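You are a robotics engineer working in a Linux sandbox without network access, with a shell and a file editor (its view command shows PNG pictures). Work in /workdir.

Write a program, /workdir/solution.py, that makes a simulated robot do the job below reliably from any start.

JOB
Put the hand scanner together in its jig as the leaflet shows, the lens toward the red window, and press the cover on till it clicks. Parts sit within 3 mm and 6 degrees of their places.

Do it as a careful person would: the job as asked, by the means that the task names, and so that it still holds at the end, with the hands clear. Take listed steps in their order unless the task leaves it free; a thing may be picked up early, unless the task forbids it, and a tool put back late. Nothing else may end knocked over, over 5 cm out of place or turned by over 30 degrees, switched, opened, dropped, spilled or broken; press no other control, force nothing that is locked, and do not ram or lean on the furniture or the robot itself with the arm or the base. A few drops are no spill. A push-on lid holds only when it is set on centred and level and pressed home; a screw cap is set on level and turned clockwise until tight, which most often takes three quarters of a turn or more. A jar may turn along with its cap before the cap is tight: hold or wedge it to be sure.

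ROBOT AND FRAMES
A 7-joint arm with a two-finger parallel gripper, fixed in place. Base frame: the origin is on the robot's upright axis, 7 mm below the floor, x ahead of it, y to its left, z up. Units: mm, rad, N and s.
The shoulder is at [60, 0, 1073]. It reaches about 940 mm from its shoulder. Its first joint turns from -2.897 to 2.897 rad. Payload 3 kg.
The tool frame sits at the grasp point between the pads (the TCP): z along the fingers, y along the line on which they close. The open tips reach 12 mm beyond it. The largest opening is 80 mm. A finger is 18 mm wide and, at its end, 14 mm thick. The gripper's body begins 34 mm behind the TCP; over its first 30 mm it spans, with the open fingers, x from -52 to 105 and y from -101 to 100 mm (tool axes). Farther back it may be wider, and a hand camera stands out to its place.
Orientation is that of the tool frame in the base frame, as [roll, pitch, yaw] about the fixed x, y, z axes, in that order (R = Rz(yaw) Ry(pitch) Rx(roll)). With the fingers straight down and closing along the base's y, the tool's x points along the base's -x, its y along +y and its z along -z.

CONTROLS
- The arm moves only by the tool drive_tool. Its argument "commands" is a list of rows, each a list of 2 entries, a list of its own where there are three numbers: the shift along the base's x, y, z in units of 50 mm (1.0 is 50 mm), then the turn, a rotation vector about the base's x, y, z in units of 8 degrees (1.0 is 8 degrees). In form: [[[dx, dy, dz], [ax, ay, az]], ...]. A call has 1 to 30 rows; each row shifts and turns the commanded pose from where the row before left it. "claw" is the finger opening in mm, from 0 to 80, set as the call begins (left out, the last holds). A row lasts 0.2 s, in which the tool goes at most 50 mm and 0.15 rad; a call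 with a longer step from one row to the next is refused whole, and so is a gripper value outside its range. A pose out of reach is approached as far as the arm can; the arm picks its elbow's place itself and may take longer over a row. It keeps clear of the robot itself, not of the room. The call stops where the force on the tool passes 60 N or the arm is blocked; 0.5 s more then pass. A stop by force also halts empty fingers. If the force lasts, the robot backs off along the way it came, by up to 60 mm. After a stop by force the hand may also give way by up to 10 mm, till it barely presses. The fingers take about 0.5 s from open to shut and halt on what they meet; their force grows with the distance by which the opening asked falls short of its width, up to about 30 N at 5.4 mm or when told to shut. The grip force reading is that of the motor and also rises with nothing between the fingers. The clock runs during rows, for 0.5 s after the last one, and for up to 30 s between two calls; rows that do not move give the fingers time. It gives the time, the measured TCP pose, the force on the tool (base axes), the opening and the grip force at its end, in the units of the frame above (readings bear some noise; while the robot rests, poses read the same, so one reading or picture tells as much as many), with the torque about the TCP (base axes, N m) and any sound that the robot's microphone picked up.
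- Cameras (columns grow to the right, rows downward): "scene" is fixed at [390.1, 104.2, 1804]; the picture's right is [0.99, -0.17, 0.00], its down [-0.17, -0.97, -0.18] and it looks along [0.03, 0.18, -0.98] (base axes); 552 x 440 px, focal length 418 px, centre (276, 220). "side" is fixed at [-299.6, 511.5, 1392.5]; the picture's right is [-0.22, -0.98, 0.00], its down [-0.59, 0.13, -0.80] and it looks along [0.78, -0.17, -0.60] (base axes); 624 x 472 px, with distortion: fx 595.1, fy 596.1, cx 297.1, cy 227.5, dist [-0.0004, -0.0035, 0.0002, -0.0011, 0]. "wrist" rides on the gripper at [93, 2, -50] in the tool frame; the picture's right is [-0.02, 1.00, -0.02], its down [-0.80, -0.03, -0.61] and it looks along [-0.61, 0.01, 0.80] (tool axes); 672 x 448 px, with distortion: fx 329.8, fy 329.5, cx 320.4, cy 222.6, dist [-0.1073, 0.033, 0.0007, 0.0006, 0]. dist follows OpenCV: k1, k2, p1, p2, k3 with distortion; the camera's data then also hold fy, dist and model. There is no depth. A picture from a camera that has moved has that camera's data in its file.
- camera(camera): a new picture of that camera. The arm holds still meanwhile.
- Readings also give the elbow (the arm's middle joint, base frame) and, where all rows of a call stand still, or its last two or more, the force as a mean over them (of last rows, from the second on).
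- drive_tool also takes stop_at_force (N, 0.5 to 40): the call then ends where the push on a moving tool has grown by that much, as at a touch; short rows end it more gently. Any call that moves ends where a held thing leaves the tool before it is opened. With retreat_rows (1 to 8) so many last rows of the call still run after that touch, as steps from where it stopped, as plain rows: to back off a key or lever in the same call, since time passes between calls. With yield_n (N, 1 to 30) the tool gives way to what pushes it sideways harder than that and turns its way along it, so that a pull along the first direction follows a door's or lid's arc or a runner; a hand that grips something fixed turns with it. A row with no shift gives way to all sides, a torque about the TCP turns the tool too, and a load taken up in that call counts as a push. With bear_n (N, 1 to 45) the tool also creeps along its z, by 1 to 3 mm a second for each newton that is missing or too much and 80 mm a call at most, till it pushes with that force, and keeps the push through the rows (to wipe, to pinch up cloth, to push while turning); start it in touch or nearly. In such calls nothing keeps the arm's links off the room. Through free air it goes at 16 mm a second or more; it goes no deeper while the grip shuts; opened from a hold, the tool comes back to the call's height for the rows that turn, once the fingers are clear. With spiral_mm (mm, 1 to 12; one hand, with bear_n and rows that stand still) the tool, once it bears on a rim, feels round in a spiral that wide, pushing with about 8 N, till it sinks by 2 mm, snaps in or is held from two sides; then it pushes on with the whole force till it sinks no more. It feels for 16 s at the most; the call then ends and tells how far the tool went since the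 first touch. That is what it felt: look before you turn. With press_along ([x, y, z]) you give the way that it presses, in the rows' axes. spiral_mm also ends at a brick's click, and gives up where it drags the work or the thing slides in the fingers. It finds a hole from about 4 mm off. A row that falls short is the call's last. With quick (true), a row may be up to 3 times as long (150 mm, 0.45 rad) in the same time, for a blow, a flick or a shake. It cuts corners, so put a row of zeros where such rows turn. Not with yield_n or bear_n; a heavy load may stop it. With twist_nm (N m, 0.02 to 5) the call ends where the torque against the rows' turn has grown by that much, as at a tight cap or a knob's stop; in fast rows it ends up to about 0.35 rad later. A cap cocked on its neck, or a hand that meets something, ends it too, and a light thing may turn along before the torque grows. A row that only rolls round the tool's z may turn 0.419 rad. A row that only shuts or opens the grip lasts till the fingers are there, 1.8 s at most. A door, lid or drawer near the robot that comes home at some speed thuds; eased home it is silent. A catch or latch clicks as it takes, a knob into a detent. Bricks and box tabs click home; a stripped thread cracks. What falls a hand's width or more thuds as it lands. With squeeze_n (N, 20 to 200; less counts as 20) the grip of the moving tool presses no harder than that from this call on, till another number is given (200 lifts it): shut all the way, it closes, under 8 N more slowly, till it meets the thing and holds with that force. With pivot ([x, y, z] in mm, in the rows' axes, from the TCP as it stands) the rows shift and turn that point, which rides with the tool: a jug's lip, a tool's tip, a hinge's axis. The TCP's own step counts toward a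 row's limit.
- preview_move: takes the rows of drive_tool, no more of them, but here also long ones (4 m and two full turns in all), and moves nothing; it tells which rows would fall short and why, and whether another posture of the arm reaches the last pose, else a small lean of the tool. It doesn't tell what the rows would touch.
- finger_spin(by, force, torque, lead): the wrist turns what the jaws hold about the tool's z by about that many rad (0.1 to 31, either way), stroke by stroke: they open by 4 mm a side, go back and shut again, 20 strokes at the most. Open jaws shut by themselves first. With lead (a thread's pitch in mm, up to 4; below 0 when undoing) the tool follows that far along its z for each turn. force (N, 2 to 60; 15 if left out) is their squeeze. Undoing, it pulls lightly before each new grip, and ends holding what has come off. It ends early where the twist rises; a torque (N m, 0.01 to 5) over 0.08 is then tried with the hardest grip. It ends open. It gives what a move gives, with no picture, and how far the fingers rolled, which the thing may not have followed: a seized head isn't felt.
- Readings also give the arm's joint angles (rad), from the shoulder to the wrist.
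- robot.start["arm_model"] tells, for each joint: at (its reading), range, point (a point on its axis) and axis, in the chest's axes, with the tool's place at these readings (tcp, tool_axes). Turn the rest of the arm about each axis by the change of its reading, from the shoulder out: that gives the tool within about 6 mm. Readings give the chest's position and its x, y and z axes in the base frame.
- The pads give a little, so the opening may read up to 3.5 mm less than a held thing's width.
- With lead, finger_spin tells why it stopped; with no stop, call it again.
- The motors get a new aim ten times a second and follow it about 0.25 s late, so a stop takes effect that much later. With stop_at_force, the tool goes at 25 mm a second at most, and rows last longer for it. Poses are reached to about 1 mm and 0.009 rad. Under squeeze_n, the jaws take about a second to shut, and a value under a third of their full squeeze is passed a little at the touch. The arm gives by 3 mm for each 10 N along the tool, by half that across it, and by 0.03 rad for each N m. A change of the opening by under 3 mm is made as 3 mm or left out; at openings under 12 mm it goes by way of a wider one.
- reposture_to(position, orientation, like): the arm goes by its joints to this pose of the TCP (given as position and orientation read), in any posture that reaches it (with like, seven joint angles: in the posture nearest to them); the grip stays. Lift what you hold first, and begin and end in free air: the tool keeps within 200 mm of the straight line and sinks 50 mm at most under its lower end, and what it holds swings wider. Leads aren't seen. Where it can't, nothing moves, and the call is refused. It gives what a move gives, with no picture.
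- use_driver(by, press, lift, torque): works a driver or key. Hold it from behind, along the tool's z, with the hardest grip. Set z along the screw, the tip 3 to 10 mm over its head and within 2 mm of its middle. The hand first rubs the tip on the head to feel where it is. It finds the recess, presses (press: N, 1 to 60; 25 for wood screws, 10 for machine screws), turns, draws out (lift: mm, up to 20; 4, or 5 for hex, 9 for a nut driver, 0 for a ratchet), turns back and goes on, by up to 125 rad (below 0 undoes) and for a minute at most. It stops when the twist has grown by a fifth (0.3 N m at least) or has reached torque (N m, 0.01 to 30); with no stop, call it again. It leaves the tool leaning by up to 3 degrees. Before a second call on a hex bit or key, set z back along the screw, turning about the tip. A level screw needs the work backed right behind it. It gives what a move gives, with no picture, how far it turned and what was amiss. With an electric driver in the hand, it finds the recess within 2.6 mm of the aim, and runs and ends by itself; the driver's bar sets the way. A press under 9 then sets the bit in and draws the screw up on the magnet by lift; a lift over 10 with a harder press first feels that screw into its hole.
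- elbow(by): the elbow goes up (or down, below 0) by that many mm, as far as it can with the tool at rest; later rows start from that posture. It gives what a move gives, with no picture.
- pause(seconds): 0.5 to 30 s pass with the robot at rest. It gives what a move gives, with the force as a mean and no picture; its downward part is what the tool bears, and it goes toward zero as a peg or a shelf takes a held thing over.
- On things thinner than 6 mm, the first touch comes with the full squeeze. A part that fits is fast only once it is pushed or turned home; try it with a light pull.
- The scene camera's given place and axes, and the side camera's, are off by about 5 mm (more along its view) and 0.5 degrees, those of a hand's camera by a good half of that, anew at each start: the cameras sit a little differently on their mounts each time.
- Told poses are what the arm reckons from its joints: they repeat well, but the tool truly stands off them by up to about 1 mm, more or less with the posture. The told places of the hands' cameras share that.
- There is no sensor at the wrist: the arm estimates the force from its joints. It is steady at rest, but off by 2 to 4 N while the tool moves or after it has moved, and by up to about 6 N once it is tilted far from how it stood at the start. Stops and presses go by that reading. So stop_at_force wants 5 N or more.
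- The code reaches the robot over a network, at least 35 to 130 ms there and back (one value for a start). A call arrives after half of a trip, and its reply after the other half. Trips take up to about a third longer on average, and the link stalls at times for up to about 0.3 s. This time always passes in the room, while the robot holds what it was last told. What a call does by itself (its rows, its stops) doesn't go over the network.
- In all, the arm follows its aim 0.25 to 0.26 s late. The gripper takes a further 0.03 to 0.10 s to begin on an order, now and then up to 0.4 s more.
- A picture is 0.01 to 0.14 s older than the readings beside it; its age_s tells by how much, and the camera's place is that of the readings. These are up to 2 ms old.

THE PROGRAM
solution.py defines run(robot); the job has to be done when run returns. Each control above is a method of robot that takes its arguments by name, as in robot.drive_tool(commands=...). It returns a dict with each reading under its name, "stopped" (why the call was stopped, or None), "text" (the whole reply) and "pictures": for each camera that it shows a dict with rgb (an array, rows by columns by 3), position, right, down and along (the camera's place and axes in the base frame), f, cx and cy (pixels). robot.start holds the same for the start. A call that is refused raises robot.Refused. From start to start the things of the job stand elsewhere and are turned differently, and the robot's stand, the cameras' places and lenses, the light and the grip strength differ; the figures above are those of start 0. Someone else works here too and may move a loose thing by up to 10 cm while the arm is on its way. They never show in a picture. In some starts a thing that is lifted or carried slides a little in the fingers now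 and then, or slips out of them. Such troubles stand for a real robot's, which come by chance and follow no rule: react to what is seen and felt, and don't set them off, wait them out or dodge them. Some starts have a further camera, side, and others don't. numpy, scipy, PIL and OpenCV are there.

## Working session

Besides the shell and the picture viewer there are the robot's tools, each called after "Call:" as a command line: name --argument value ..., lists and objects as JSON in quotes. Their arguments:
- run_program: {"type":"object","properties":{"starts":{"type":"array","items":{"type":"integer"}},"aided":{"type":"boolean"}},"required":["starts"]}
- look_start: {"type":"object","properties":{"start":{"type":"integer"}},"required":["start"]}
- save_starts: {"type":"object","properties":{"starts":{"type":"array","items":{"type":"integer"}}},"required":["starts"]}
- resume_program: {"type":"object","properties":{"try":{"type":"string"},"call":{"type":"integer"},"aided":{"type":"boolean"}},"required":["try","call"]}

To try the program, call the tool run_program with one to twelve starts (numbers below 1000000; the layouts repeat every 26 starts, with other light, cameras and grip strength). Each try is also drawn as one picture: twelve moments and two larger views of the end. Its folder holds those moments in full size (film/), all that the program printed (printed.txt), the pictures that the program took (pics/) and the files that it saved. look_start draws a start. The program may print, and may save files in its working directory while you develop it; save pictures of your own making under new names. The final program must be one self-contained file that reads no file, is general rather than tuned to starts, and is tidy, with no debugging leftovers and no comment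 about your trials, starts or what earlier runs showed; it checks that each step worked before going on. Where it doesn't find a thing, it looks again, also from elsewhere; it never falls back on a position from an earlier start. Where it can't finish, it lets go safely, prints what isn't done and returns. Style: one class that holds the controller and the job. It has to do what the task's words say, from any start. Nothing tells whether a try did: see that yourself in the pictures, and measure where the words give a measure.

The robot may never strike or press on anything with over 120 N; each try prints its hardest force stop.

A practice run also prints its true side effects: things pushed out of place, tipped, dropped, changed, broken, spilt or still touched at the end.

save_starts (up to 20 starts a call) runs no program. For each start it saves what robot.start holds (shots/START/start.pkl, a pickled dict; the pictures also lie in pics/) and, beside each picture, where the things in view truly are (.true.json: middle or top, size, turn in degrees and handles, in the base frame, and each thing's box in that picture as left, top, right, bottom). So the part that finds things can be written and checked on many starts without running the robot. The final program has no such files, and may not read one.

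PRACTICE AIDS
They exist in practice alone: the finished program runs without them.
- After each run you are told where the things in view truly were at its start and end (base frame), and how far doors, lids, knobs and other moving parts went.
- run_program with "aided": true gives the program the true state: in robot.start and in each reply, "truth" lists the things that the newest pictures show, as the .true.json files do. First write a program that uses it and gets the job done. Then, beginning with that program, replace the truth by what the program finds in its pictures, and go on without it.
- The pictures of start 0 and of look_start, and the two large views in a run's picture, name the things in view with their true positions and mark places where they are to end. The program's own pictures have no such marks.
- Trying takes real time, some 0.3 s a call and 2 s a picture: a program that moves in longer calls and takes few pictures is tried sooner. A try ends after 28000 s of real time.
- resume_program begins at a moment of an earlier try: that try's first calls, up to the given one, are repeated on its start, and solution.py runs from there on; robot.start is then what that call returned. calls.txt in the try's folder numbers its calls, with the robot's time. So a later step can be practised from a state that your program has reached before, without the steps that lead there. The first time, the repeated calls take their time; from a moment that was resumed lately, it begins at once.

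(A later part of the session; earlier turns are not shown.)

```bash
cd /workdir; cat src/a_geom.py src/b_draw.py
```

```text
"""Puts the hand scanner together in its jig.

Every part is found by fitting a drawing of it to the edges in the wrist camera's pictures: on
the bench, in the fingers and in its seat. Lengths are in mm, angles in rad, poses are 4 x 4.
"""
import itertools
import math
from types import SimpleNamespace as Record

import cv2
import numpy as np
from scipy import ndimage
from scipy.optimize import least_squares
from scipy.spatial import ConvexHull, KDTree
from scipy.spatial.transform import Rotation

PI = math.pi


# ---------------------------------------------------------------------------------- geometry

def wrap(angle):
    return (angle + PI) % (2 * PI) - PI


def unit(v):
    return v / np.maximum(np.linalg.norm(v, axis=-1, keepdims=True), 1e-9)


def twist(shift=(0, 0, 0), turn=(0, 0, 0)):
    """The pose with this origin and rotation vector."""
    pose = np.eye(4)
    pose[:3, :3] = Rotation.from_rotvec(turn).as_matrix()
    pose[:3, 3] = shift
    return pose


def planar(x=0.0, y=0.0, z=0.0, yaw=0.0):
    c, s = math.cos(yaw), math.sin(yaw)
    return np.array([[c, -s, 0, x], [s, c, 0, y], [0, 0, 1, z], [0, 0, 0, 1.0]])


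def inverse(pose):
    back = np.eye(4)
    back[:3, :3] = pose[:3, :3].T
    back[:3, 3] = -pose[:3, :3].T @ pose[:3, 3]
    return back


def carry(pose, points):
    return np.asarray(points, float) @ pose[:3, :3].T + pose[:3, 3]


def nudged(pose, shift=(0, 0, 0), turn=(0, 0, 0)):
    """The pose shifted and turned about its own origin, both in the base's axes."""
    moved = twist(pose[:3, 3] + shift, turn)
    moved[:3, :3] = moved[:3, :3] @ pose[:3, :3]
    return moved


def raised(pose, height):
    return planar(z=height) @ pose


def yaw_of(pose):
    return math.atan2(pose[1, 0] - pose[0, 1], pose[0, 0] + pose[1, 1])


def tilt_of(pose):
    return math.acos(np.clip(pose[2, 2], -1, 1))


def turn_between(a, b):
    return Rotation.from_matrix(b[:3, :3] @ a[:3, :3].T).as_rotvec()


def gap(a, b):
    """The distance and the angle between two poses."""
    return np.linalg.norm(a[:3, 3] - b[:3, 3]), np.linalg.norm(turn_between(a, b))


def lattice(*axes):
    return np.stack(np.meshgrid(*axes, indexing='ij'), -1).reshape(-1, len(axes)).astype(float)


# ------------------------------------------------------------------------------------ shapes

def rectangle(x, y, length, width, yaw=0.0):
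    corners = np.array([[1, -1, 0], [1, 1, 0], [-1, 1, 0], [-1, -1, 0]]) * [length / 2, width / 2, 0]
    return carry(planar(x, y, 0, yaw), corners)[:, :2]


def circle(x, y, radius, sides=20):
    angles = np.arange(sides) * 2 * PI / sides
    return np.c_[x + radius * np.cos(angles), y + radius * np.sin(angles)]


def inset(outline, by):
    """An anticlockwise outline with every side moved inward."""
    outline = np.asarray(outline, float)
    along = unit(np.roll(outline, -1, 0) - outline)
    after = np.c_[-along[:, 1], along[:, 0]]
    before = np.roll(after, 1, 0)
    return outline + by * (before + after) / (1 + (before * after).sum(1))[:, None]


def level(outline, z):
    return np.c_[np.asarray(outline, float), np.full(len(outline), z)]


def prism(outline, low, high):
    return np.vstack([level(outline, low), level(outline, high)])


def walls(outline, thickness, low, high, draft=0.0):
    """One block for each side of an outline. The height may differ from side to side, and the
    foot stands in by the draft."""
    count, blocks = len(outline), []
    for side, top in enumerate(np.broadcast_to(high, count)):
        ends = [side, (side + 1) % count]
        lean = draft * (np.max(high) - top) / (np.max(high) - low)
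        rings = [(draft, low), (draft + thickness, low), (lean, top), (lean + thickness, top)]
        blocks.append(np.vstack([level(inset(outline, by)[ends], z) for by, z in rings]))
    return blocks


def rounded_box(size, radius):
    ball = unit(lattice([0, 1], [0, 1], [0, 1])[1:]) * radius
    corner = np.array(size) / 2 - radius + ball
    return np.vstack([corner * sign for sign in lattice([-1, 1], [-1, 1], [-1, 1])]) + [0, 0, size[2] / 2]


def block_edges(hull):
    """(corner, corner, normal, normal) for every true edge of a convex block."""
    for face, others in enumerate(hull.neighbors):
        for corner, other in enumerate(others):
            left, right = hull.equations[face, :3], hull.equations[other, :3]
            if other > face and left @ right < 0.9995:
                yield (*np.delete(hull.simplices[face], corner), left, right)


def make_shape(bodies, prints=(), spacing=1.5):
    """Samples the edges of a thing. A body is a list of convex blocks fused into one piece, a
    print is an anticlockwise line on a face."""
    blocks = [block for body in bodies for block in body]
    corners = np.vstack(blocks + list(prints))
    rows, planes, first = [], [], 0

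    def sample(a, b, left, right, sharp, fused=()):
        count = max(1, round(np.linalg.norm(corners[b] - corners[a]) / spacing))
        share = (np.arange(count) + 0.5) / count
        points = corners[a] + share[:, None] * (corners[b] - corners[a])
        free = np.ones(count, bool)
        for other in fused:
            free &= (points @ other.equations[:, :3].T + other.equations[:, 3]).max(1) > 0.05
        rows.extend((a, b, s, sharp, *left, *right) for s in share[free])

    for body in bodies:
        hulls = [ConvexHull(block) for block in body]
        for hull in hulls:
            for a, b, left, right in block_edges(hull):
                sample(first + a, first + b, left, right, left @ right < 0.6,
                       [other for other in hulls if other is not hull])
            planes.append(np.unique(hull.equations.round(5), axis=0))
            first += len(hull.points)
    for line in prints:
        normal = unit(np.cross(line, np.roll(line, -1, 0)).sum(0))
        for i in range(len(line)):
            sample(first + i, first + (i + 1) % len(line), normal, normal, True)
        first += len(line)
    rows = np.array(rows, float)
    a, b = corners[rows[:, 0].astype(int)], corners[rows[:, 1].astype(int)]
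    solid = np.vstack(blocks)
    return Record(points=a + rows[:, 2:3] * (b - a), tangents=unit(b - a), sharp=rows[:, 3] > 0,
                  left=rows[:, 4:7], right=rows[:, 7:10], blocks=blocks, planes=np.vstack(planes),
                  starts=np.cumsum([0] + [len(p) for p in planes[:-1]]),
                  rows=rows, allcorners=corners,  # DEV
                  corners=solid[ConvexHull(solid).vertices], middle=(solid.min(0) + solid.max(0)) / 2,
                  half=np.ptp(solid, axis=0) / 2, radius=np.linalg.norm(np.ptp(solid, axis=0)) / 2)


def hidden_by(shape, pose, eye, points):
    """Which points the shape hides from the eye."""
    back = inverse(pose)
    eye, points = carry(back, eye), carry(back, points)
    rays = unit(eye - points)
    hidden = np.zeros(len(points), bool)
    near = np.linalg.norm(np.cross(shape.middle - points, rays), axis=1) < shape.radius
    if near.any():
        outside = points[near] @ shape.planes[:, :3].T + shape.planes[:, 3] + 0.03
        slope = rays[near] @ shape.planes[:, :3].T
        slope[np.abs(slope) < 1e-9] = 1e-9
        meet = -outside / slope
        enter = np.maximum.reduceat(np.where(slope < 0, meet, 0), shape.starts, axis=1)
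        leave = np.minimum.reduceat(np.where(slope > 0, meet, np.inf), shape.starts, axis=1)
        hidden[near] = (leave > np.maximum(enter, 0)).any(1)
    return hidden


def clearance(first, second, enough=15.0):
    """About how far two shapes, each with its pose, are apart; below zero where they overlap."""
    least = enough
    for (shape, pose), (other, place) in ((first, second), (second, first)):
        relative = inverse(pose) @ place
        if (np.abs(carry(relative, other.middle) - shape.middle)
                > shape.half + np.abs(relative[:3, :3]) @ other.half + enough).any():
            return enough
        points = carry(relative, np.vstack([other.points, other.corners]))
        points = points[(np.abs(points - shape.middle) < shape.half + enough).all(1)]
        if len(points):
            outside = points @ shape.planes[:, :3].T + shape.planes[:, 3]
            least = min(least, np.maximum.reduceat(outside, shape.starts, axis=1).min())
    return least


# ---------------------------------------------------------------------------------- drawings
# At size 1, each standing on z = 0. The jig, the shell and the cover share their axes: x toward
# the window, y from the handle to the head.

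OUTLINE = np.array([(68.5, 34.6), (68.5, 92.5), (-38.8, 92.5), (-56.2, 75.3), (-56.2, 49.9), (-43.4, 30.0),
                    (-69.1, -75.4), (-60.0, -86.0), (-34.8, -92.2), (-24.1, -83.9), (2.1, 21.1), (12.3, 34.4)])
HANDLE_YAW = math.radians(-13.8)
PLATE_TOP = 8.0
LEAFLET_LEAN = math.radians(25)
POSTS = [(69.4, 43.8, 14.3, 0), (69.4, 81.5, 14.3, 0), (57.6, 92.75, 12.8, 90), (-25.8, 92.75, 16.1, 90),
         (-57.5, 61.6, 15.3, 180), (-66.8, -61.5, 18.3, 166.3), (-48.0, -91.0, 15.8, 256.3),
         (-20.1, -72.6, 17.5, -13.9)]
SMALL = ('module', 'window', 'board', 'battery', 'trigger')
ORDER = ('shell', *SMALL, 'cover')


def jig_drawing():
    section = [(0, PLATE_TOP), (9.6, PLATE_TOP), (9.6, 23.7), (3.2, 23.7), (0, 18.8)]
    posts = [[carry(planar(x, y, 0, math.radians(facing)),
                    [(out, end * length / 2, z) for out, z in section for end in (-1, 1)])]
             for x, y, length, facing in POSTS]
    screws = [level(circle(x, y, 4.5, 12), PLATE_TOP + 0.3) for x, y in ((-74.7, 100.7), (71.6, -2.4), (71.4, -95.1))]
    return [[prism(rectangle(-0.4, 0.2, 169.3, 216.4), 0.8, PLATE_TOP)], *posts], screws


def shell_drawing():
    rim = np.insert(OUTLINE, [1, 1, 10], [(68.5, 47.3), (68.5, 79.7), (-5.45, -9.17)], 0)
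    heights = np.full(len(rim), 25.8)
    heights[[1, 12]] = 13.1, 10.9
    body = walls(rim, 3.3, 1.0, heights, draft=1.1)
    body += [prism(inset(OUTLINE, 3.8)[piece], 1.0, 3.0)
             for piece in ([0, 1, 2, 3, 4, 11], [4, 5, 10, 11], [5, 6, 7, 8, 9, 10])]
    body += walls(rectangle(27.7, 63.5, 44.8, 36.1), 2.1, 3.0, 15.3)
    body += walls(rectangle(60.0, 63.5, 10.4, 47.8), 1.8, 3.0, 14.3)
    body += walls(rectangle(-38.0, -44.5, 27.5, 78.1, HANDLE_YAW), 1.7, 3.0, 15.3)
    for x, y, radius, top, pin, tip in ((-32.5, 74.3, 4.4, 21.6, 1.4, 30.0), (-6.7, 74.3, 4.4, 21.6, 1.4, 30.0),
                                        (-18.4, 17.1, 5.4, 11.7, 2.0, 25.4)):
        body += [prism(circle(x, y, radius, 12), 3.0, top), prism(circle(x, y, pin, 8), top, tip)]
    body.append(prism(circle(-19.6, 50.6, 4.4, 12), 3.0, 21.6))
    tabs = [[prism(rectangle(x, y, length, 2.9, math.radians(facing)), 16.9, 32.2)]
            for x, y, length, facing in ((-17.5, 87.75, 17.4, 0), (47.2, 87.75, 13.4, 0), (47.2, 39.3, 13.4, 0),
                                         (-51.4, 62.5, 15.8, 90), (-60.0, -59.1, 18.5, 76.3),
                                         (-25.1, -67.7, 15.4, 76.0))]
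    return [body, *tabs], []


def cover_drawing():
    body = [np.vstack([level(OUTLINE[piece], 1.0), level(inset(OUTLINE, 1.2)[piece], 24.8)])
            for piece in ([0, 1, 2, 3, 4, 11], [4, 5, 10, 11], [5, 6, 7, 8, 9, 10])]
    ribs = [carry(planar(-28.7, -7.0, 0, HANDLE_YAW), level(rectangle(0, -8.6 * i, 28.1, 3.6), 26.1))
            for i in range(9)]
    return [body], [level(rectangle(19.5, 65.0, 47.7, 13.2), 24.9), *ribs]


def module_drawing():
    lens = prism(circle(0, 25.1, 9.5), 17.95, 23.6)[:, [2, 0, 1]]
    arrow = [(-11.4, -2.5), (1.5, -2.5), (1.5, -8.2), (12.5, 0), (1.5, 8.2), (1.5, 2.5), (-11.4, 2.5)]
    return ([[prism(rectangle(0, 0, 35.9, 27.3), 0.6, 38.4)], [lens]],
            [level(rectangle(0, 0, 29.9, 21.3), 39.2), level(arrow, 39.2)])


def board_drawing():
    chips = [(0, 12.9, 11.2, 6.9), (-13.4, -9.6, 7.9, 11.1), (13.0, -1.7, 4.7, 9.8), (14.1, -12.9, 6.7, 6.7)]
    return ([[prism(rectangle(0, 0, 39.1, 36.7), 0.5, 2.2)], [prism(circle(0, -2.2, 7.3), 2.2, 17.1)]],
            [level(circle(x, 11.8, 2.7, 10), 2.2) for x in (-12.9, 12.9)]
            + [level(rectangle(*chip), 3.3) for chip in chips] + [level(circle(0, -2.2, 1.4, 8), 17.2)])


def trigger_drawing():
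    blade = [(0.9, 4.2), (28.6, 4.7), (31.5, -18.0), (8.6, -18.1)]
    return [[prism(circle(0, 0, 7.0), 0.6, 26.8), prism(blade, 0.6, 26.8)]], [level(circle(0, 0, 2.5, 10), 26.8)]


def tray_drawing():
    return [[prism(rectangle(0, 0, 132, 51), 0.5, 4.2)], walls(rectangle(-38.5, 0, 50, 11.5), 2.2, 4.2, 14.5),
            [prism(rectangle(40, -4.5, 29, 19), 4.2, 13)]], []


def make_shapes(size):
    drawings = {'jig': jig_drawing(), 'tray': tray_drawing(), 'shell': shell_drawing(), 'cover': cover_drawing(),
                'module': module_drawing(), 'board': board_drawing(), 'trigger': trigger_drawing(),
                'battery': ([[rounded_box((20.3, 70.4, 39.0), 3.4) + [0, 0, 0.5]]], []),
                'window': ([[prism(rectangle(0, 0, 3.0, 40.5), 0.2, 40.7)]], [])}
    spacings = {**dict.fromkeys(SMALL, 1.5), 'window': 0.8}
    shapes = {name: make_shape([[size * block for block in body] for body in bodies],
                               [size * line for line in prints], spacings.get(name, 2.2))
              for name, (bodies, prints) in drawings.items()}
    for name, shape in shapes.items():
        shape.name, shape.painted = name, shape.blocks
    shapes['module'].painted = [size * drawings['module'][1][0]]
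    shapes['board'].painted = shapes['board'].blocks[:1]
    return shapes


def box(low, high, spacing=40):
    return make_shape([[lattice(*zip(low, high))]], spacing=spacing)


def leaflet_shape(width):
    height = 0.7 * width
    depth = height * math.tan(LEAFLET_LEAN)
    return make_shape([[np.array([(x, y, z) for x in (-width / 2, width / 2)
                                  for y, z in ((0, 0), (depth, 0), (depth, height))])]], spacing=8)


# The robot's hand in the tool's axes; a finger has its pad at y = 0.
FINGER_VEIL = make_shape([[prism(rectangle(0, 7, 23, 19), -11, 14),
                           np.vstack([level(rectangle(0, 9, 24, 18), -10), level(rectangle(0, 17, 30, 30), -45)])]])
FINGER = make_shape([[prism(rectangle(0, 7, 18, 14), -8, 12.5)],
                     [np.vstack([level(rectangle(0, 9, 20, 15), -8), level(rectangle(0, 15, 22, 27), -36)])]], spacing=2.5)
HAND = make_shape([[np.vstack([level(rectangle(0, 0, 48, 210), -31), prism(rectangle(0, 0, 72, 212), -100, -70)])],
                   [prism(rectangle(72, 0, 84, 40), -85, -38)], [prism(rectangle(-42, 0, 28, 56), -100, -42)],
                   [prism(circle(0, 0, 90, 12), -160, -105)], [prism(circle(0, 0, 58, 12), -300, -160)]], spacing=10)
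```

```bash
cd /workdir; cat src/c_edges.py src/d_find.py
```

```text
# ---------------------------------------------------------------------------------- pictures

def make_view(picture):
    told = np.eye(4)
    axes = np.array([picture['right'], picture['down'], picture['along']], float).T
    told[:3, :3] = Rotation.from_matrix(axes).as_matrix()
    told[:3, 3] = picture['position']
    lens = np.array([[picture['f'], 0, picture['cx']],
                     [0, picture.get('fy', picture['f']), picture['cy']], [0, 0, 1.0]])
    return Record(image=cv2.GaussianBlur(picture['rgb'].astype(np.float32), (0, 0), 0.6), told=told,
                  pose=told, lens=lens, bend=np.array(picture.get('dist', np.zeros(5)), float), screens=[])


def joint_axes(model, chest, angles):
    """A point and the direction of each of the arm's axes."""
    motion, axes = chest, []
    for point, axis, at, angle in zip(np.array(model['point']), unit(np.array(model['axis'])), model['at'], angles):
        axes.append((carry(motion, point), motion[:3, :3] @ axis))
        motion = motion @ twist(point, axis * (angle - at)) @ twist(-point)
    return axes


def arm_error(axes, errors):
    """Takes a told pose of the hand to the true one."""
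    error = np.eye(4)
    for (point, axis), offset in zip(axes, errors[6:]):
        error = error @ twist(point, axis * offset) @ twist(-point)
    return error


def camera_pose(view, errors):
    """The wrist camera's true pose. The errors are its shift and turn on its bracket, and what
    each of the seven joints reads too little."""
    return arm_error(view.axes, errors) @ view.told @ twist(errors[:3], errors[3:6])


def project(view, points):
    """Pixels of points; those behind the camera or far to its side land far outside the picture."""
    local = (np.asarray(points, float) - view.pose[:3, 3]) @ view.pose[:3, :3]
    depth = np.maximum(local[..., 2], 1e-3)
    x, y = local[..., 0] / depth, local[..., 1] / depth
    k1, k2, p1, p2, k3 = view.bend
    r = np.minimum(x * x + y * y, 4.0)
    gain = 1 + r * (k1 + r * (k2 + r * k3))
    x, y = np.clip(x, -9, 9), np.clip(y, -9, 9)
    u = x * gain + 2 * p1 * x * y + p2 * (r + 2 * x * x)
    v = y * gain + 2 * p2 * x * y + p1 * (r + 2 * y * y)
    return np.stack([view.lens[0, 0] * u + view.lens[0, 2], view.lens[1, 1] * v + view.lens[1, 2]], -1)


def sight_lines(view, pixels):
    flat = cv2.undistortPointsIter(np.asarray(pixels, float).reshape(-1, 1, 2), view.lens, view.bend,
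                                   None, None, (3, 30, 1e-8)).reshape(-1, 2)
    return unit(np.c_[flat, np.ones(len(flat))]) @ view.pose[:3, :3].T


def on_level(view, pixels, z):
    rays, eye = sight_lines(view, pixels), view.pose[:3, 3]
    return eye + rays * ((z - eye[2]) / np.minimum(rays[:, 2:], -1e-3))


def in_picture(view, pixels, margin=3):
    rows, columns = view.image.shape[:2]
    return ((pixels >= margin) & (pixels <= [columns - 1 - margin, rows - 1 - margin])).all(-1)


def read(image, pixels):
    """The image at an n x m x 2 array of pixels."""
    return cv2.remap(image, pixels.astype(np.float32), None, cv2.INTER_LINEAR, borderMode=cv2.BORDER_REPLICATE)


def silhouette(view, blocks, pose):
    mask = np.zeros(view.image.shape[:2], np.uint8)
    for block in blocks:
        pixels = np.round(project(view, carry(pose, block)) * 8).astype(np.int32)
        cv2.fillConvexPoly(mask, cv2.convexHull(pixels), 1, shift=3)
    return mask > 0


def plan_view(view, image, frame, half, step):
    """An image of a view redrawn as a map of the level plane round a frame's origin, at so many
    mm a pixel."""
    eye = carry(inverse(frame), view.pose[:3, 3])
    xs, ys = np.arange(-half[0], half[0], step), np.arange(half[1], -half[1], -step)
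    pixels = project(view, carry(frame, np.stack(np.meshgrid(xs, ys, [0]), -1)[:, :, 0]))
    lens = np.array([[eye[2], 0, eye[0] + half[0]], [0, eye[2], half[1] - eye[1]], [0, 0, step]]) / step
    return Record(image=read(image.astype(np.float32), pixels), seen=in_picture(view, pixels), lens=lens,
                  pose=frame @ twist(eye, (PI, 0, 0)), bend=np.zeros(5))


# ------------------------------------------------------------------------------ edge fitting

def seen_edges(view, shape, pose, others=()):
    """The edge points of a shape that show in a view, each with its pixel, the way across the
    edge there, and the pixels it goes that way for each mm that the point moves."""
    eye = view.pose[:3, 3]
    toward = unit(carry(inverse(pose), eye) - shape.points)
    left, right = (toward * shape.left).sum(1), (toward * shape.right).sum(1)
    index = np.flatnonzero((left * right < 0) | (shape.sharp & (np.minimum(left, right) > 0.12)))
    index = index[in_picture(view, project(view, carry(pose, shape.points[index])))]
    for screen, place in [(shape, pose), *view.screens, *others]:
        index = index[~hidden_by(screen, place, eye, carry(pose, shape.points[index]))]
    points = carry(pose, shape.points[index])
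    pixels = project(view, points)
    slopes = np.stack([project(view, points + 0.1 * axis) - pixels for axis in np.eye(3)], -1) * 10
    along = np.einsum('nij,nj->ni', slopes, shape.tangents[index] @ pose[:3, :3].T)
    across = unit(along)[:, ::-1] * [1, -1]
    return Record(view=view, points=points, pixels=pixels, across=across,
                  index=index,  # DEV
                  weight=np.minimum(np.linalg.norm(along, axis=1) / 2, 1),
                  pull=np.einsum('ni,nij->nj', across, slopes))


def edge_profiles(edges, reach):
    """How much of an edge, from 0 to 1, lies at each half pixel across each edge point, and
    exactly where."""
    steps = np.arange(-2 * reach - 2, 2 * reach + 3) / 2
    line = edges.pixels[:, None] + steps[None, :, None] * edges.across[:, None]
    along = (edges.across[:, ::-1] * [1, -1])[:, None]
    colour = sum(read(edges.view.image, line + side * along) for side in (-1.3, 0, 1.3)) / 3
    change = colour[:, 2:] - colour[:, :-2]
    grey = change.mean(2)
    slope = np.sqrt(grey ** 2 + 4 * ((change - grey[..., None]) ** 2).mean(2))
    slope = ndimage.gaussian_filter1d(slope, 0.8, axis=1)
    before, here, after = slope[:, :-2], slope[:, 1:-1], slope[:, 2:]
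    contrast = here / (colour[:, 2:-2].mean(2) + 25)
    rival = ndimage.maximum_filter1d(here, 11, axis=1)
    peak = (here > before) & (here >= after) & (here > 0.3 * rival)
    strength = peak * contrast ** 2 / (contrast ** 2 + 0.025 ** 2) * (0.7 + 0.3 * np.minimum(contrast / 0.15, 1))
    exact = steps[2:-2] + 0.25 * np.clip((after - before) / np.maximum(2 * here - before - after, 1e-6), -1, 1)
    return strength, exact


def nearest_edges(edges, spread):
    """For each edge point, how far off the likeliest edge in the picture is, and its strength."""
    strength, exact = edge_profiles(edges, math.ceil(2 * spread) + 1)
    best = (strength * np.exp(-0.5 * (exact / spread) ** 2)).argmax(1)
    rows = np.arange(len(best))
    return exact[rows, best], strength[rows, best]


def twist_rows(edges, origin):
    return np.c_[edges.pull, np.cross(edges.points - origin, edges.pull)]


def edges_in(views, shape, pose, others):
    found = [seen_edges(view, shape, pose, others) for view in views]
    return [edges for edges in found if len(edges.points) >= 5]


def best_nudge(views, shape, pose, nudges, others=(), blur=1.0):
    """The pose after that one of the small twists which lays most of the drawing on edges."""
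    score = np.zeros(len(nudges))
    for edges in edges_in(views, shape, pose, others):
        moves = twist_rows(edges, pose[:3, 3])
        keep = slice(None, None, 1 + len(moves) // 350)
        offsets = moves[keep].astype(np.float32) @ nudges.T.astype(np.float32)
        reach = int(min(np.abs(offsets).max() + 2, 60))
        strength = edge_profiles(edges, reach)[0][keep] * edges.weight[keep, None]
        strength = ndimage.gaussian_filter1d(strength, 2 * blur, axis=1, mode='constant')
        columns = np.clip(np.rint(2 * offsets).astype(int) + 2 * reach, 0, 4 * reach)
        score += np.take_along_axis(strength, columns, 1).sum(0)
    sizes = np.linalg.norm(nudges * np.repeat([1, shape.radius], 3), axis=1)
    best = nudges[((score + 1) * (1 - 0.005 * sizes)).argmax()]
    return nudged(pose, best[:3], best[3:])


def fit_pose(views, shape, pose, slack, others=(), prior=None, spreads=(2.5, 1.8, 1.2, 1.0, 0.8)):
    """Draws the pose onto the nearest edges. slack tells how far it is likely to be from the
    prior, along and about the base's axes. Gives the pose and the share of edges that match."""
    prior = pose if prior is None else prior
    stiffness = np.diag(1 / np.square(slack)) if np.ndim(slack) == 1 else np.linalg.inv(slack)
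    match = 0.0
    for spread in spreads:
        normal = stiffness.copy()
        drive = stiffness @ np.r_[prior[:3, 3] - pose[:3, 3], turn_between(pose, prior)]
        hits, total = 0.0, 8.0
        for edges in edges_in(views, shape, pose, others):
            offset, strength = nearest_edges(edges, spread)
            trust = edges.weight * strength / (1 + (offset / spread) ** 2) ** 2
            rows = twist_rows(edges, pose[:3, 3])
            normal += (rows.T * trust) @ rows
            drive += rows.T @ (trust * offset)
            hits += (edges.weight * strength * np.exp(-0.5 * offset ** 2)).sum()
            total += edges.weight.sum()
        step = np.linalg.solve(normal, drive)
        pose, match = nudged(pose, step[:3], step[3:]), hits / total
    return pose, match


# ----------------------------------------------------------------------------------- finding

def guess_jig(view, bench):
    """Looks for the pattern of the jig's orange posts. Gives how many of them fit, the pose, the
    size, and the posts that were seen with their pixels."""
    logs = np.log(view.image + 6)
    warmth = logs[..., 0] - logs[..., 2]
    span = int(45 * view.lens[0, 0] / (view.pose[2, 3] - bench)) | 1
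    warmth = cv2.morphologyEx(warmth, cv2.MORPH_TOPHAT, np.ones((span, span), np.uint8))
    labels, count = ndimage.label((warmth > 0.6) & (logs[..., 0] > logs[..., 1] + 0.1))
    index = np.arange(1, count + 1)
    index = index[ndimage.sum_labels(labels > 0, labels, index) > (span / 7) ** 2]
    best = Record(score=0.0)
    if len(index) < 4:
        return best
    middles = np.array(ndimage.center_of_mass(labels > 0, labels, index))[:, ::-1]
    spots = on_level(view, middles, bench + 16) @ [1, 1j, 0]
    pattern = np.array([complex(x, y) + 4.8 * np.exp(1j * math.radians(facing)) for x, y, _, facing in POSTS])
    for a, b in itertools.combinations(range(len(pattern)), 2):
        turns = (spots[None] - spots[:, None]) / (pattern[b] - pattern[a])
        first, second = np.nonzero((np.abs(turns) > 0.76) & (np.abs(turns) < 1.12))
        if abs(pattern[b] - pattern[a]) < 80 or not len(first):
            continue
        turns = turns[first, second]
        origins = spots[first] - turns * pattern[a]
        misses = np.abs((origins[:, None] + turns[:, None] * pattern)[..., None] - spots)
        scores = np.exp(-0.5 * (misses.min(2) / 5) ** 2).sum(1)
        top = scores.argmax()
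        if scores[top] > best.score:
            seen = misses[top].min(1) < 7
            best = Record(score=scores[top], size=abs(turns[top]), view=view,
                          pose=planar(origins[top].real, origins[top].imag, bench, np.angle(turns[top])),
                          posts=level(np.c_[pattern.real, pattern.imag], 16)[seen],
                          pixels=middles[misses[top].argmin(1)[seen]])
    return best


def rough_calibration(guesses):
    """The jig's pose and size and the camera's shift on its bracket that suit all guesses."""
    def misses(values):
        pose, errors = planar(*values[:4]), [values[5:] / 5]
        for guess in guesses:
            guess.view.pose = guess.view.told @ twist(values[5:])
            errors.append((project(guess.view, carry(pose, values[4] * guess.posts)) - guess.pixels).ravel())
        return np.concatenate(errors)

    first = max(guesses, key=lambda guess: guess.score)
    values = least_squares(misses, [*first.pose[:3, 3], yaw_of(first.pose), first.size, 0, 0, 0],
                           loss='soft_l1', x_scale=[1, 1, 1, 0.01, 0.01, 1, 1, 1]).x
    return planar(*values[:4]), values[4], np.r_[values[5:], np.zeros(10)]


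def calibrate(views, pose, size, errors):
    """Fits the jig in several wrist pictures at once, together with its size and the robot's
    errors (see camera_pose). Gives these three and the share of edges that match."""
    bodies, prints = jig_drawing()
    slack = np.array([30, 30, 30, 0.3, 0.1] + [1.3] * 3 + [0.002] * 3 + [0.001] * 7)
    for spread in (4, 4, 3, 3, 2, 2, 1.5, 1.2, 1, 1):
        for view in views:
            view.pose = camera_pose(view, errors)
        shape = make_shape([[size * block for block in body] for body in bodies], [size * line for line in prints], 2.2)
        normal, drive = np.diag(1 / slack ** 2), np.r_[np.zeros(5), -errors] / slack ** 2
        hits, total = 0.0, 1.0
        for edges in edges_in(views, shape, pose, ()):
            offset, strength = nearest_edges(edges, spread)
            trust = edges.weight * strength / (1 + (offset / spread) ** 2) ** 2
            camera = twist_rows(edges, edges.view.pose[:3, 3]) @ np.kron(np.eye(2), edges.view.pose[:3, :3])
            joints = np.array([twist_rows(edges, point)[:, 3:] @ axis for point, axis in edges.view.axes]).T
            rows = np.c_[twist_rows(edges, pose[:3, 3])[:, [0, 1, 2, 5]],
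                         (edges.pull * (edges.points - pose[:3, 3])).sum(1) / size, -camera, -joints]
            normal += (rows.T * trust) @ rows
            drive += rows.T @ (trust * offset)
            hits += (edges.weight * strength * np.exp(-0.5 * offset ** 2)).sum()
            total += edges.weight.sum()
        step = np.linalg.solve(normal, drive)
        pose, errors = nudged(pose, step[:3], (0, 0, step[3])), errors + step[5:]
        size = float(np.clip(size + step[4], 0.7, 1.2))
    return pose, size, errors, hits / total
```

```bash
cd /workdir; cat src/e_parts.py dev/tail.py build.sh dev/see.py
```

```text
def median_colour(view, points):
    return np.median(read(view.image, project(view, points)[None])[0], 0)


def find_line(view, image, frame, start, end, axis, places, signed=False):
    """Shifts a level line along one of a frame's axes, a little aslant too, to where the image
    changes most across it. Gives the place and the slant."""
    way = np.eye(3)[axis]
    shifts = lattice(places, np.arange(-12, 12.1, 1.5))
    share = np.linspace(-1, 1, 40)
    points = np.linspace(start, end, 40) + (shifts[:, :1] + shifts[:, 1:] * share)[..., None] * way
    before, after = (read(image, project(view, carry(frame, points + side * way))) for side in (-1.5, 1.5))
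    change = (after - before).mean(1) if signed else np.median(np.abs(after - before).max(2), 1)
    place, slant = shifts[change.argmax()]
    return place, 2 * slant / math.dist(start, end)


def find_bench(left, middle, right, jig, size):
    """The bench's lowest and highest x and y in the jig's axes, from three views."""
    def line(view, *where):
        return find_line(view, np.log(view.image + 15), jig, *where)[0]

    front = line(middle, (-220, 0, 0), (220, 0, 0), 1, np.arange(-260, -120 * size))
    ends, backs = [], []
    for view, way in ((left, -1), (right, 1)):
        ends.append(line(view, (0, -20, 0), (0, 200, 0), 0, way * np.arange(300, 560)))
        backs.append(line(view, (ends[-1] - 120, 0, 0), (ends[-1] + 120, 0, 0), 1, np.arange(170, 340)))
    return np.array([[ends[0], front], [ends[1], min(backs)]])


def find_leaflet(view, jig, size, bench, white):
    """The leaflet's shape and pose. It stands behind the jig and is less warm than the bench."""
    logs = np.log((view.image + 3) / white)
    wood = np.log(median_colour(view, carry(jig, level(lattice(range(-200, 200, 5), [bench[0, 1] + 8]), 0))) / white)
    warmth = (logs[..., 0] - logs[..., 2]) / max(wood[0] - wood[2], 0.1)
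    paper = np.float32((warmth > -0.25) & (warmth < 0.7) & (logs[..., 2] > wood[2] - 0.2))
    foot, slant = find_line(view, paper, jig, (-200, 0, 0), (200, 0, 0), 1, np.arange(108 * size, 200), True)
    frame = jig @ planar(y=foot - 1.5, yaw=slant)
    xs, ups = np.arange(0.8 * bench[0, 0], 0.8 * bench[1, 0]), np.arange(4, 45)
    face = carry(frame @ twist(turn=(-LEAFLET_LEAN, 0, 0)), lattice(xs, [0], ups)).reshape(len(xs), -1, 3)
    blank = ndimage.binary_opening(read(paper, project(view, face)).mean(1) > 0.5, np.ones(3))
    low, high = xs[blank | (np.abs(xs) < 100)][[0, -1]]
    return leaflet_shape(high - low + 4), frame @ planar(x=(low + high) / 2)


def find_tray(views, shape, jig, bench):
    """The pose of the tray, which lies square to the bench, and the share of edges that match."""
    found = []
    for view in views:
        frame = jig @ planar(*bench.mean(0), shape.blocks[0][:, 2].max())
        plan = plan_view(view, np.log(view.image + 15), frame, np.ptp(bench, axis=0) / 2, 1.5)
        length, width = np.rint(shape.half[:2] / 1.5).astype(int)
        score = 1.0
        for axis, reach, span in ((0, width, length), (1, length, width)):
            change = np.minimum(np.abs(np.gradient(plan.image, axis=axis)).max(2), 0.05)
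            change -= np.minimum(np.abs(np.gradient(plan.image, axis=1 - axis)).max(2), 0.05)
            lines = np.maximum(ndimage.uniform_filter1d(change * plan.seen, 2 * span, 1 - axis), 0.002)
            score = score * np.roll(lines, reach, axis) * np.roll(lines, -reach, axis)
        row, column = np.unravel_index(score.argmax(), score.shape)
        pose = planar(*on_level(plan, (column, row), frame[2, 3])[0, :2], jig[2, 3], yaw_of(jig))
        found.append(fit_pose([view], shape, pose, [2, 2, 0.1, 1e-4, 1e-4, 0.01]))
    return max(found, key=lambda fit: fit[1])


# Hue range in degrees and least saturation, with the jig's plate taken as white: as a rule, and
# where glare or what lies behind pales the colour.
COLOURS = {'module': [(38, 68, 0.55), (40, 68, 0.4)], 'window': [(-25, 19, 0.5), (-30, 24, 0.42)],
           'board': [(120, 168, 0.4), (90, 170, 0.2)], 'trigger': [(148, 195, 0.42), (145, 195, 0.3)],
           'battery': [(200, 240, 0.45), (200, 240, 0.33)]}
UPRIGHT, UPSIDE_DOWN = np.eye(4), twist(turn=(PI, 0, 0))
ON_SIDE = [twist(turn=(way * PI / 2, 0, 0)) for way in (1, -1)]
ON_END = [twist(turn=(0, way * PI / 2, 0)) for way in (1, -1)]
RESTS = {'shell': [UPRIGHT, UPSIDE_DOWN], 'cover': [UPRIGHT, UPSIDE_DOWN], 'board': [UPRIGHT, UPSIDE_DOWN],
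         'module': [UPRIGHT, *ON_SIDE, *ON_END], 'trigger': [UPRIGHT, *ON_SIDE, UPSIDE_DOWN],
         'battery': [UPRIGHT, ON_END[0]], 'window': [UPRIGHT, ON_END[0]]}
LYING, LEANING = [2, 2, 0.3, 0.004, 0.004, 0.1], [2, 2, 1.5, 0.015, 0.015, 0.1]
SITTING = [2, 2, 1, 0.001, 0.001, 0.02]


def paint_of(view, name, pale=True):
    """The pixels that have a part's colour."""
    hue, saturation, value = np.moveaxis(view.tones, 2, 0)
    if name not in COLOURS:
        return (saturation < 0.42) & ((value < 0.25) | ((np.abs(hue - 230) < 40) & (saturation > 0.04) & (value < 0.72)))
    low, high, least = COLOURS[name][pale]
    return ((hue - low) % 360 < high - low) & (saturation > least) & (value > (0.35 if name == 'module' else 0.1))


def paint_match(view, shape, pose, others=()):
    """The share of a part's coloured faces that show its colour; None where they are out of sight."""
    rows, columns = np.nonzero(silhouette(view, shape.painted, pose))
    keep = slice(None, None, 1 + len(rows) // 400)
    rows, columns, eye = rows[keep], columns[keep], view.pose[:3, 3]
    if len(rows) < 12:
        return None
    distance = np.linalg.norm(carry(pose, np.vstack(shape.painted).mean(0)) - eye)
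    points = eye + distance * sight_lines(view, np.c_[columns, rows])
    seen = np.ones(len(points), bool)
    for screen, place in [*view.screens, *others]:
        seen &= ~hidden_by(screen, place, eye, points)
    return paint_of(view, shape.name)[rows, columns][seen].mean() if seen.mean() > 0.15 else None


def standing(shape, rest, x, y, z, yaw):
    """The pose in which a part rests on one of its faces at height z with its middle over x, y."""
    pose = planar(yaw=yaw) @ rest
    return nudged(pose, np.r_[[x, y] - carry(pose, shape.middle)[:2], z + 0.5 - carry(pose, shape.corners)[:, 2].min()])


def blobs_of(mask, convex):
    """The separate patches of a mask, if wanted each filled out to its convex hull."""
    labels, _ = ndimage.label(ndimage.binary_dilation(ndimage.binary_opening(mask, np.ones((2, 2))), iterations=3))
    labels *= mask
    for index in 1 + np.flatnonzero(np.bincount(labels.ravel())[1:] >= 20):
        blob = np.uint8(labels == index)
        yield cv2.fillConvexPoly(blob, cv2.convexHull(cv2.findNonZero(blob)), 1) if convex else blob


def guess_poses(view, shape, mask, floor):
    """Lays a part's outline, on each face and at each turn, over the patches of a mask. Gives the
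    overlaps and poses. floor tells the height of the surface at a point."""
    small, guesses = shape.name in SMALL, []
    for blob in blobs_of(mask, small):
        rim = cv2.convexHull(cv2.findNonZero(blob))
        spots = on_level(view, rim, floor(view.pose[:3, 3]) + shape.middle[2])
        middle, half = (spots.min(0) + spots.max(0)) / 2, np.ptp(spots, axis=0)[:2] / 2
        if not 0.25 < np.linalg.norm(half) / shape.radius < (2.6 if small else 9):
            continue
        plan = plan_view(view, blob, planar(*middle), half + 2.2 * shape.radius, shape.radius / 24)
        image = np.where(plan.seen, plan.image, np.float32(0 if small else 0.3))
        for rest in RESTS[shape.name]:
            overlaps, poses = [], []
            for yaw in np.arange(0, 2 * PI, PI / (12 if small else 24)):
                pose = standing(shape, rest, *middle[:2], floor(middle), yaw)
                inside = silhouette(plan, shape.painted, pose)
                around = cv2.dilate(np.uint8(inside), np.ones((1, 1) if small else (7, 7)))
                x, y, width, height = cv2.boundingRect(around)
                stencil = np.float32(2.0 * inside - around)[y:y + height + 1, x:x + width + 1]
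                _, shared, _, corner = cv2.minMaxLoc(cv2.matchTemplate(image, stencil, cv2.TM_CCORR))
                start, end = on_level(plan, [(x, y), corner], carry(pose, np.vstack(shape.painted).mean(0))[2])
                overlaps.append(shared / (1 + inside.sum() + small * (image.sum() - shared)))
                poses.append(nudged(pose, end - start))
            peaks = overlaps >= np.maximum(ndimage.maximum_filter1d(overlaps, 3, mode='wrap'), 0.25)
            guesses += [(overlaps[i], poses[i]) for i in np.flatnonzero(peaks)]
    return sorted(guesses, key=lambda guess: 0.1 * (tilt_of(guess[1]) > 0.5) - guess[0])


def flat_nudges(reach, turn):
    """Level shifts and turns up to these sizes."""
    shifts = np.linspace(-reach, reach, 13)
    return lattice(shifts, shifts, [0], [0], [0], np.linspace(-turn, turn, 9))


def right_way_round(views, shape, pose, others):
    """Tries the turns in which a part has much the same outline. Gives the best pose and its match."""
    count = {'module': 2, 'board': 4}.get(shape.name, 1)
    return max((fit_pose(views, shape, pose @ planar(yaw=2 * PI * i / count), LYING, others, spreads=(2, 1.3, 1, 0.8))
                for i in range(count)), key=lambda fit: fit[1])


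def find_part(views, shape, floor, others=()):
    """The places at which a loose part may be, as matches and poses, the likeliest first."""
    found = []
    for view, pale in itertools.product(views, range(1 + (shape.name in COLOURS))):
        fits = []
        guesses = guess_poses(view, shape, paint_of(view, shape.name, pale) & view.open, floor)
        for overlap, pose in guesses[:12 if shape.name in SMALL else 3]:
            nudges = flat_nudges(3 + shape.radius / 25, 5 / shape.radius + 0.02)
            pose, match = fit_pose([view], shape, best_nudge([view], shape, pose, nudges, others), LYING, others)
            fits.append((match + 0.3 * overlap, overlap, pose))
        for _, overlap, pose in sorted(fits, key=lambda fit: -fit[0])[:2]:
            pose, match = right_way_round(views, shape, fit_pose(views, shape, pose, LEANING, others)[0], others)
            found.append((match + 0.3 * (overlap - 0.75), pose))
    return sorted(found, key=lambda place: -place[0])


# ---------------------------------------------------------------------------- seats and grips

# Where each part sits, the shell in the jig and the others in the shell, and how far it sinks
# from where it first could touch its guides.
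SEATS = {'shell': (0, 0, PLATE_TOP, 0, 16), 'module': (27.7, 63.5, 3.0, 0, 12.5), 'window': (60.0, 63.5, 3.0, 0, 11.5),
         'board': (-19.6, 62.5, 21.6, 0, 8.5), 'battery': (-38.0, -44.5, 3.0, HANDLE_YAW, 12.5),
         'trigger': (-18.4, 17.1, 11.7, 0, 14.5), 'cover': (0, 0, 25.8, 0, 7)}
TIP = 12.0
BENCH_HEIGHT = 740.0
CLUTTER = 40.0
DOWN = np.diag([-1.0, 1.0, -1.0, 1.0])


def grip_faces(name):
    """Pairs of faces to grip: their middle, the turn that puts y across them, their distance, half
    their extent in x and z, the places along x to try, and how much a grip there is disliked."""
    across, flat, along_handle = (0, 0, PI / 2), (PI / 2, 0, 0), (0, 0, PI / 2 + HANDLE_YAW)
    casing = [((-25.4, 6.2, 12.9), along_handle, 46, (12, 12.4), [0, -12, -23, -30, -45, -70], 0),
              ((22, 63.5, 12.9), (0, 0, 0), 58, (12, 12.4), [3, 10, 36], 1)]
    knob = [((0, -2.2, 9.7), (0, 0, yaw), 14.6, (7, 7.4), [0], 0) for yaw in np.arange(12) * PI / 12]
    return {'shell': casing, 'cover': casing,
            'module': [((2.8, 0, 27), across, 41.6, (10, 11.4), [0, -3, 3], 0),
                       ((0, 0, 19.5), (0, 0, 0), 27.3, (18, 19), [0, -7, 7], 0),
                       ((0, 0, 19.5), flat, 38.5, (18, 13.6), [0], 1)],
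            'window': [((0, 0, 20.4), across, 3, (20.3, 20.3), [0, -8, 8], 0),
                       ((0, 0, 20.4), (0, 0, 0), 40.5, (9, 20.3), [0], 2),
                       ((0, 0, 20.4), flat, 40.5, (9, 20.3), [0], 2)],
            'board': knob + [((0, 0, 1.4), turn, width, (18, 9), [0], 3) for turn, width in (((0, 0, 0), 36.7), (across, 39.1))],
            'battery': [((0, 0, 20), across, 20.3, (35, 19.5), [0, -5, 5, -14, 14], 0),
                        ((0, 0, 20), (0, 0, 0), 70.4, (10, 19.5), [0], 2),
                        ((0, 0, 20), flat, 39, (10, 35), [0], 2)],
            'trigger': [((17, -6.8, 13.7), (0, 0, 0), 22.6, (12, 13.1), [0, 3], 0),
                        ((10.9, 1.4, 13.7), (0, 0, PI / 2 + 0.127), 36, (7, 13.1), [-2], 2),
                        ((15, -6, 13.7), flat, 26.2, (14, 11), [0], 1)]}[name]


def make_grips(name, size):
    """Every way to hold a part: the tool's pose in the part's axes, the width, and a cost."""
    grips, pad = [], lattice(np.arange(-8.5, 9), [0], np.arange(-7.5, TIP))
    for middle, turn, width, half, places, cost in grip_faces(name):
        half = size * np.array(half)
        bites = np.arange(6, min(2 * half[1] - 1.5, 21), 1 if name == 'window' else 2)
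        for pitch, place in itertools.product(np.arange(36) * PI / 18, size * np.array(places)):
            edge = 1 / max(abs(math.sin(pitch)) / half[0], abs(math.cos(pitch)) / half[1])
            face, slant = twist(size * np.array(middle), turn), twist((place, 0, 0), (0, pitch, 0)) @ DOWN
            for bite in bites:
                hold = slant @ planar(z=bite - edge - TIP)
                spots = carry(hold, pad)[:, [0, 2]] - (0 if name in SMALL else place, 0)
                share = (np.abs(spots) < half).all(1).mean()
                grips += [Record(hold=face @ hold @ planar(yaw=way), width=size * width,
                                 cost=cost + abs(hold[0, 3]) / 15 + 0.45 / share ** 2) for way in (0, PI) if share > 0.15]
    return grips


import pickle, time, traceback, os
NAMES={'lower scanner shell':'shell','silver scan module':'module','blue battery pack':'battery','red scanner window':'window','green circuit board':'board','teal scanner trigger':'trigger','scanner cover':'cover','scanner leaflet':'leaflet'}
PLAIN=('time_s','position','orientation','contact_force','moment','grip_width','gripper_force','joint angles','elbow','joints allow','chest','mean force')
def _f(x):
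    if isinstance(x,(bool,np.bool_)): return str(x)
    if isinstance(x,(float,np.floating)): return f'{x:.2f}'
    if isinstance(x,(list,tuple,np.ndarray)): return '['+' '.join(f'{v:.1f}' if isinstance(v,(float,np.floating)) else _f(v) for v in x)+']'
    return str(x)
class Spy:
    def __init__(s,robot): s.r=robot; s.start=robot.start; s.Refused=robot.Refused; s.n=0; s.truth={}; s.calls=[]; s.out=open('say.txt','w'); s.see(robot.start)
    def see(s,o):
        for x in o.get('truth') or (): s.truth[NAMES.get(x['name'],x['name'])]=x
    def __getattr__(s,name):
        def call(**k):
            o=getattr(s.r,name)(**k); s.n+=1; s.see(o); s.calls.append((name,k,dict(o)))
            if name!='camera':
                odd=[l for l in o['text'].split('\n') if l and not l.startswith(PLAIN) and 'changed by as much' not in l]
                if odd: print(s.n,'  !!',' / '.join(odd)[:220],file=s.out,flush=True)
            return o
        return call
class DevAssembler(Assembler):
    shown=[]
    def say(s,*a): print(s.robot.n,*map(_f,a),file=s.robot.out,flush=True)
    def off(s,name,pose):
        t=s.robot.truth.get(name)
        if not t: return [(inverse(s.jig)@pose)[:3,3],[math.degrees(yaw_of(inverse(s.jig)@pose)),math.degrees(tilt_of(pose))]]
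        return ['true',carry(pose,s.shapes[name].middle)-t['centre'],math.degrees(wrap(yaw_of(pose)-math.radians(t['yaw']))),t['tilt']]
    def show(s,view,name,pose):
        s.shown.append((view.n,name,pose,seen_edges(view,s.shapes[name],pose,s.screens(name)).pixels))
    def snap(s):
        v=super().snap(); v.n=s.robot.n; return v
def run(robot):
    spy=Spy(robot); a=DevAssembler(spy); a.shown=[]; t=time.process_time()
    try: a.work()
    except Exception: print(traceback.format_exc()[-400:]); a.say(traceback.format_exc())
    finally:
        a.say('cpu',time.process_time()-t)
        pickle.dump(dict(start=dict(robot.start),calls=spy.calls,shown=a.shown,jig=a.jig,size=a.size,errors=a.errors,poses=a.poses,white=a.white),open('log.pkl','wb'))
#!/bin/bash
# ./build.sh  -> dev version ; ./build.sh final -> stripped
cd /workdir
if [ "$1" = final ]; then cat src/[a-f]_*.py | grep -v '# DEV' > solution.py; else cat src/[a-f]_*.py dev/tail.py > solution.py; fi
python3 -c "import solution" && wc -l solution.py
# see.py RUN [first last] [full]: overlays of the fits
import sys,pickle,glob,cv2,numpy as np
sys.path.insert(0,'/workdir'); from mont import mont
L=pickle.load(open(glob.glob(f'/workdir/runs/{sys.argv[1]}/log.pkl')[0],'rb')); a,b=(map(int,sys.argv[2:4]) if len(sys.argv)>3 else (0,9999)); ims=[]
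gam=lambda im:(255*(im/255.)**.6).astype(np.uint8)
if 'full' in sys.argv:
    for n,(c,k,o) in enumerate(L['calls'],1):
        if c=='camera' and a<=n<=b:
            im=gam(o['pictures'][k['camera']]['rgb'][:,:,::-1]).copy(); cv2.putText(im,str(n),(5,20),0,.7,(0,0,255),2); ims.append(im)
    mont(ims,min(3,len(ims)),'/workdir/v/a.png',.8 if len(ims)>2 else 1)
else:
  S=[x for x in L['shown'] if a<=x[0]<=b and (len(sys.argv)<5 or x[1] in sys.argv[4:])]; cols=min(len(S),4 if len(S)<=8 else 6); W=min(1560//cols,480)
  for n,name,pose,px in S:
    im=gam(L['calls'][n-1][2]['pictures']['wrist']['rgb'][:,:,::-1])
    if not len(px): continue
    lo=np.maximum(px.min(0)-20,0).astype(int); hi=(px.max(0)+20).astype(int); im=im[lo[1]:hi[1],lo[0]:hi[0]]; z=W/max(im.shape[:2])
    im=cv2.resize(im,None,fx=z,fy=z,interpolation=cv2.INTER_CUBIC)
    for q in (px-lo+.5)*z-.5: cv2.circle(im,tuple(np.round(q*8).astype(int).tolist()),4,(0,0,255),-1,cv2.LINE_AA,3)
    cv2.putText(im,f'{n} {name}',(3,14),0,.5,(255,0,0),1); ims.append(im)
  mont(ims,cols,'/workdir/v/a.png')
```

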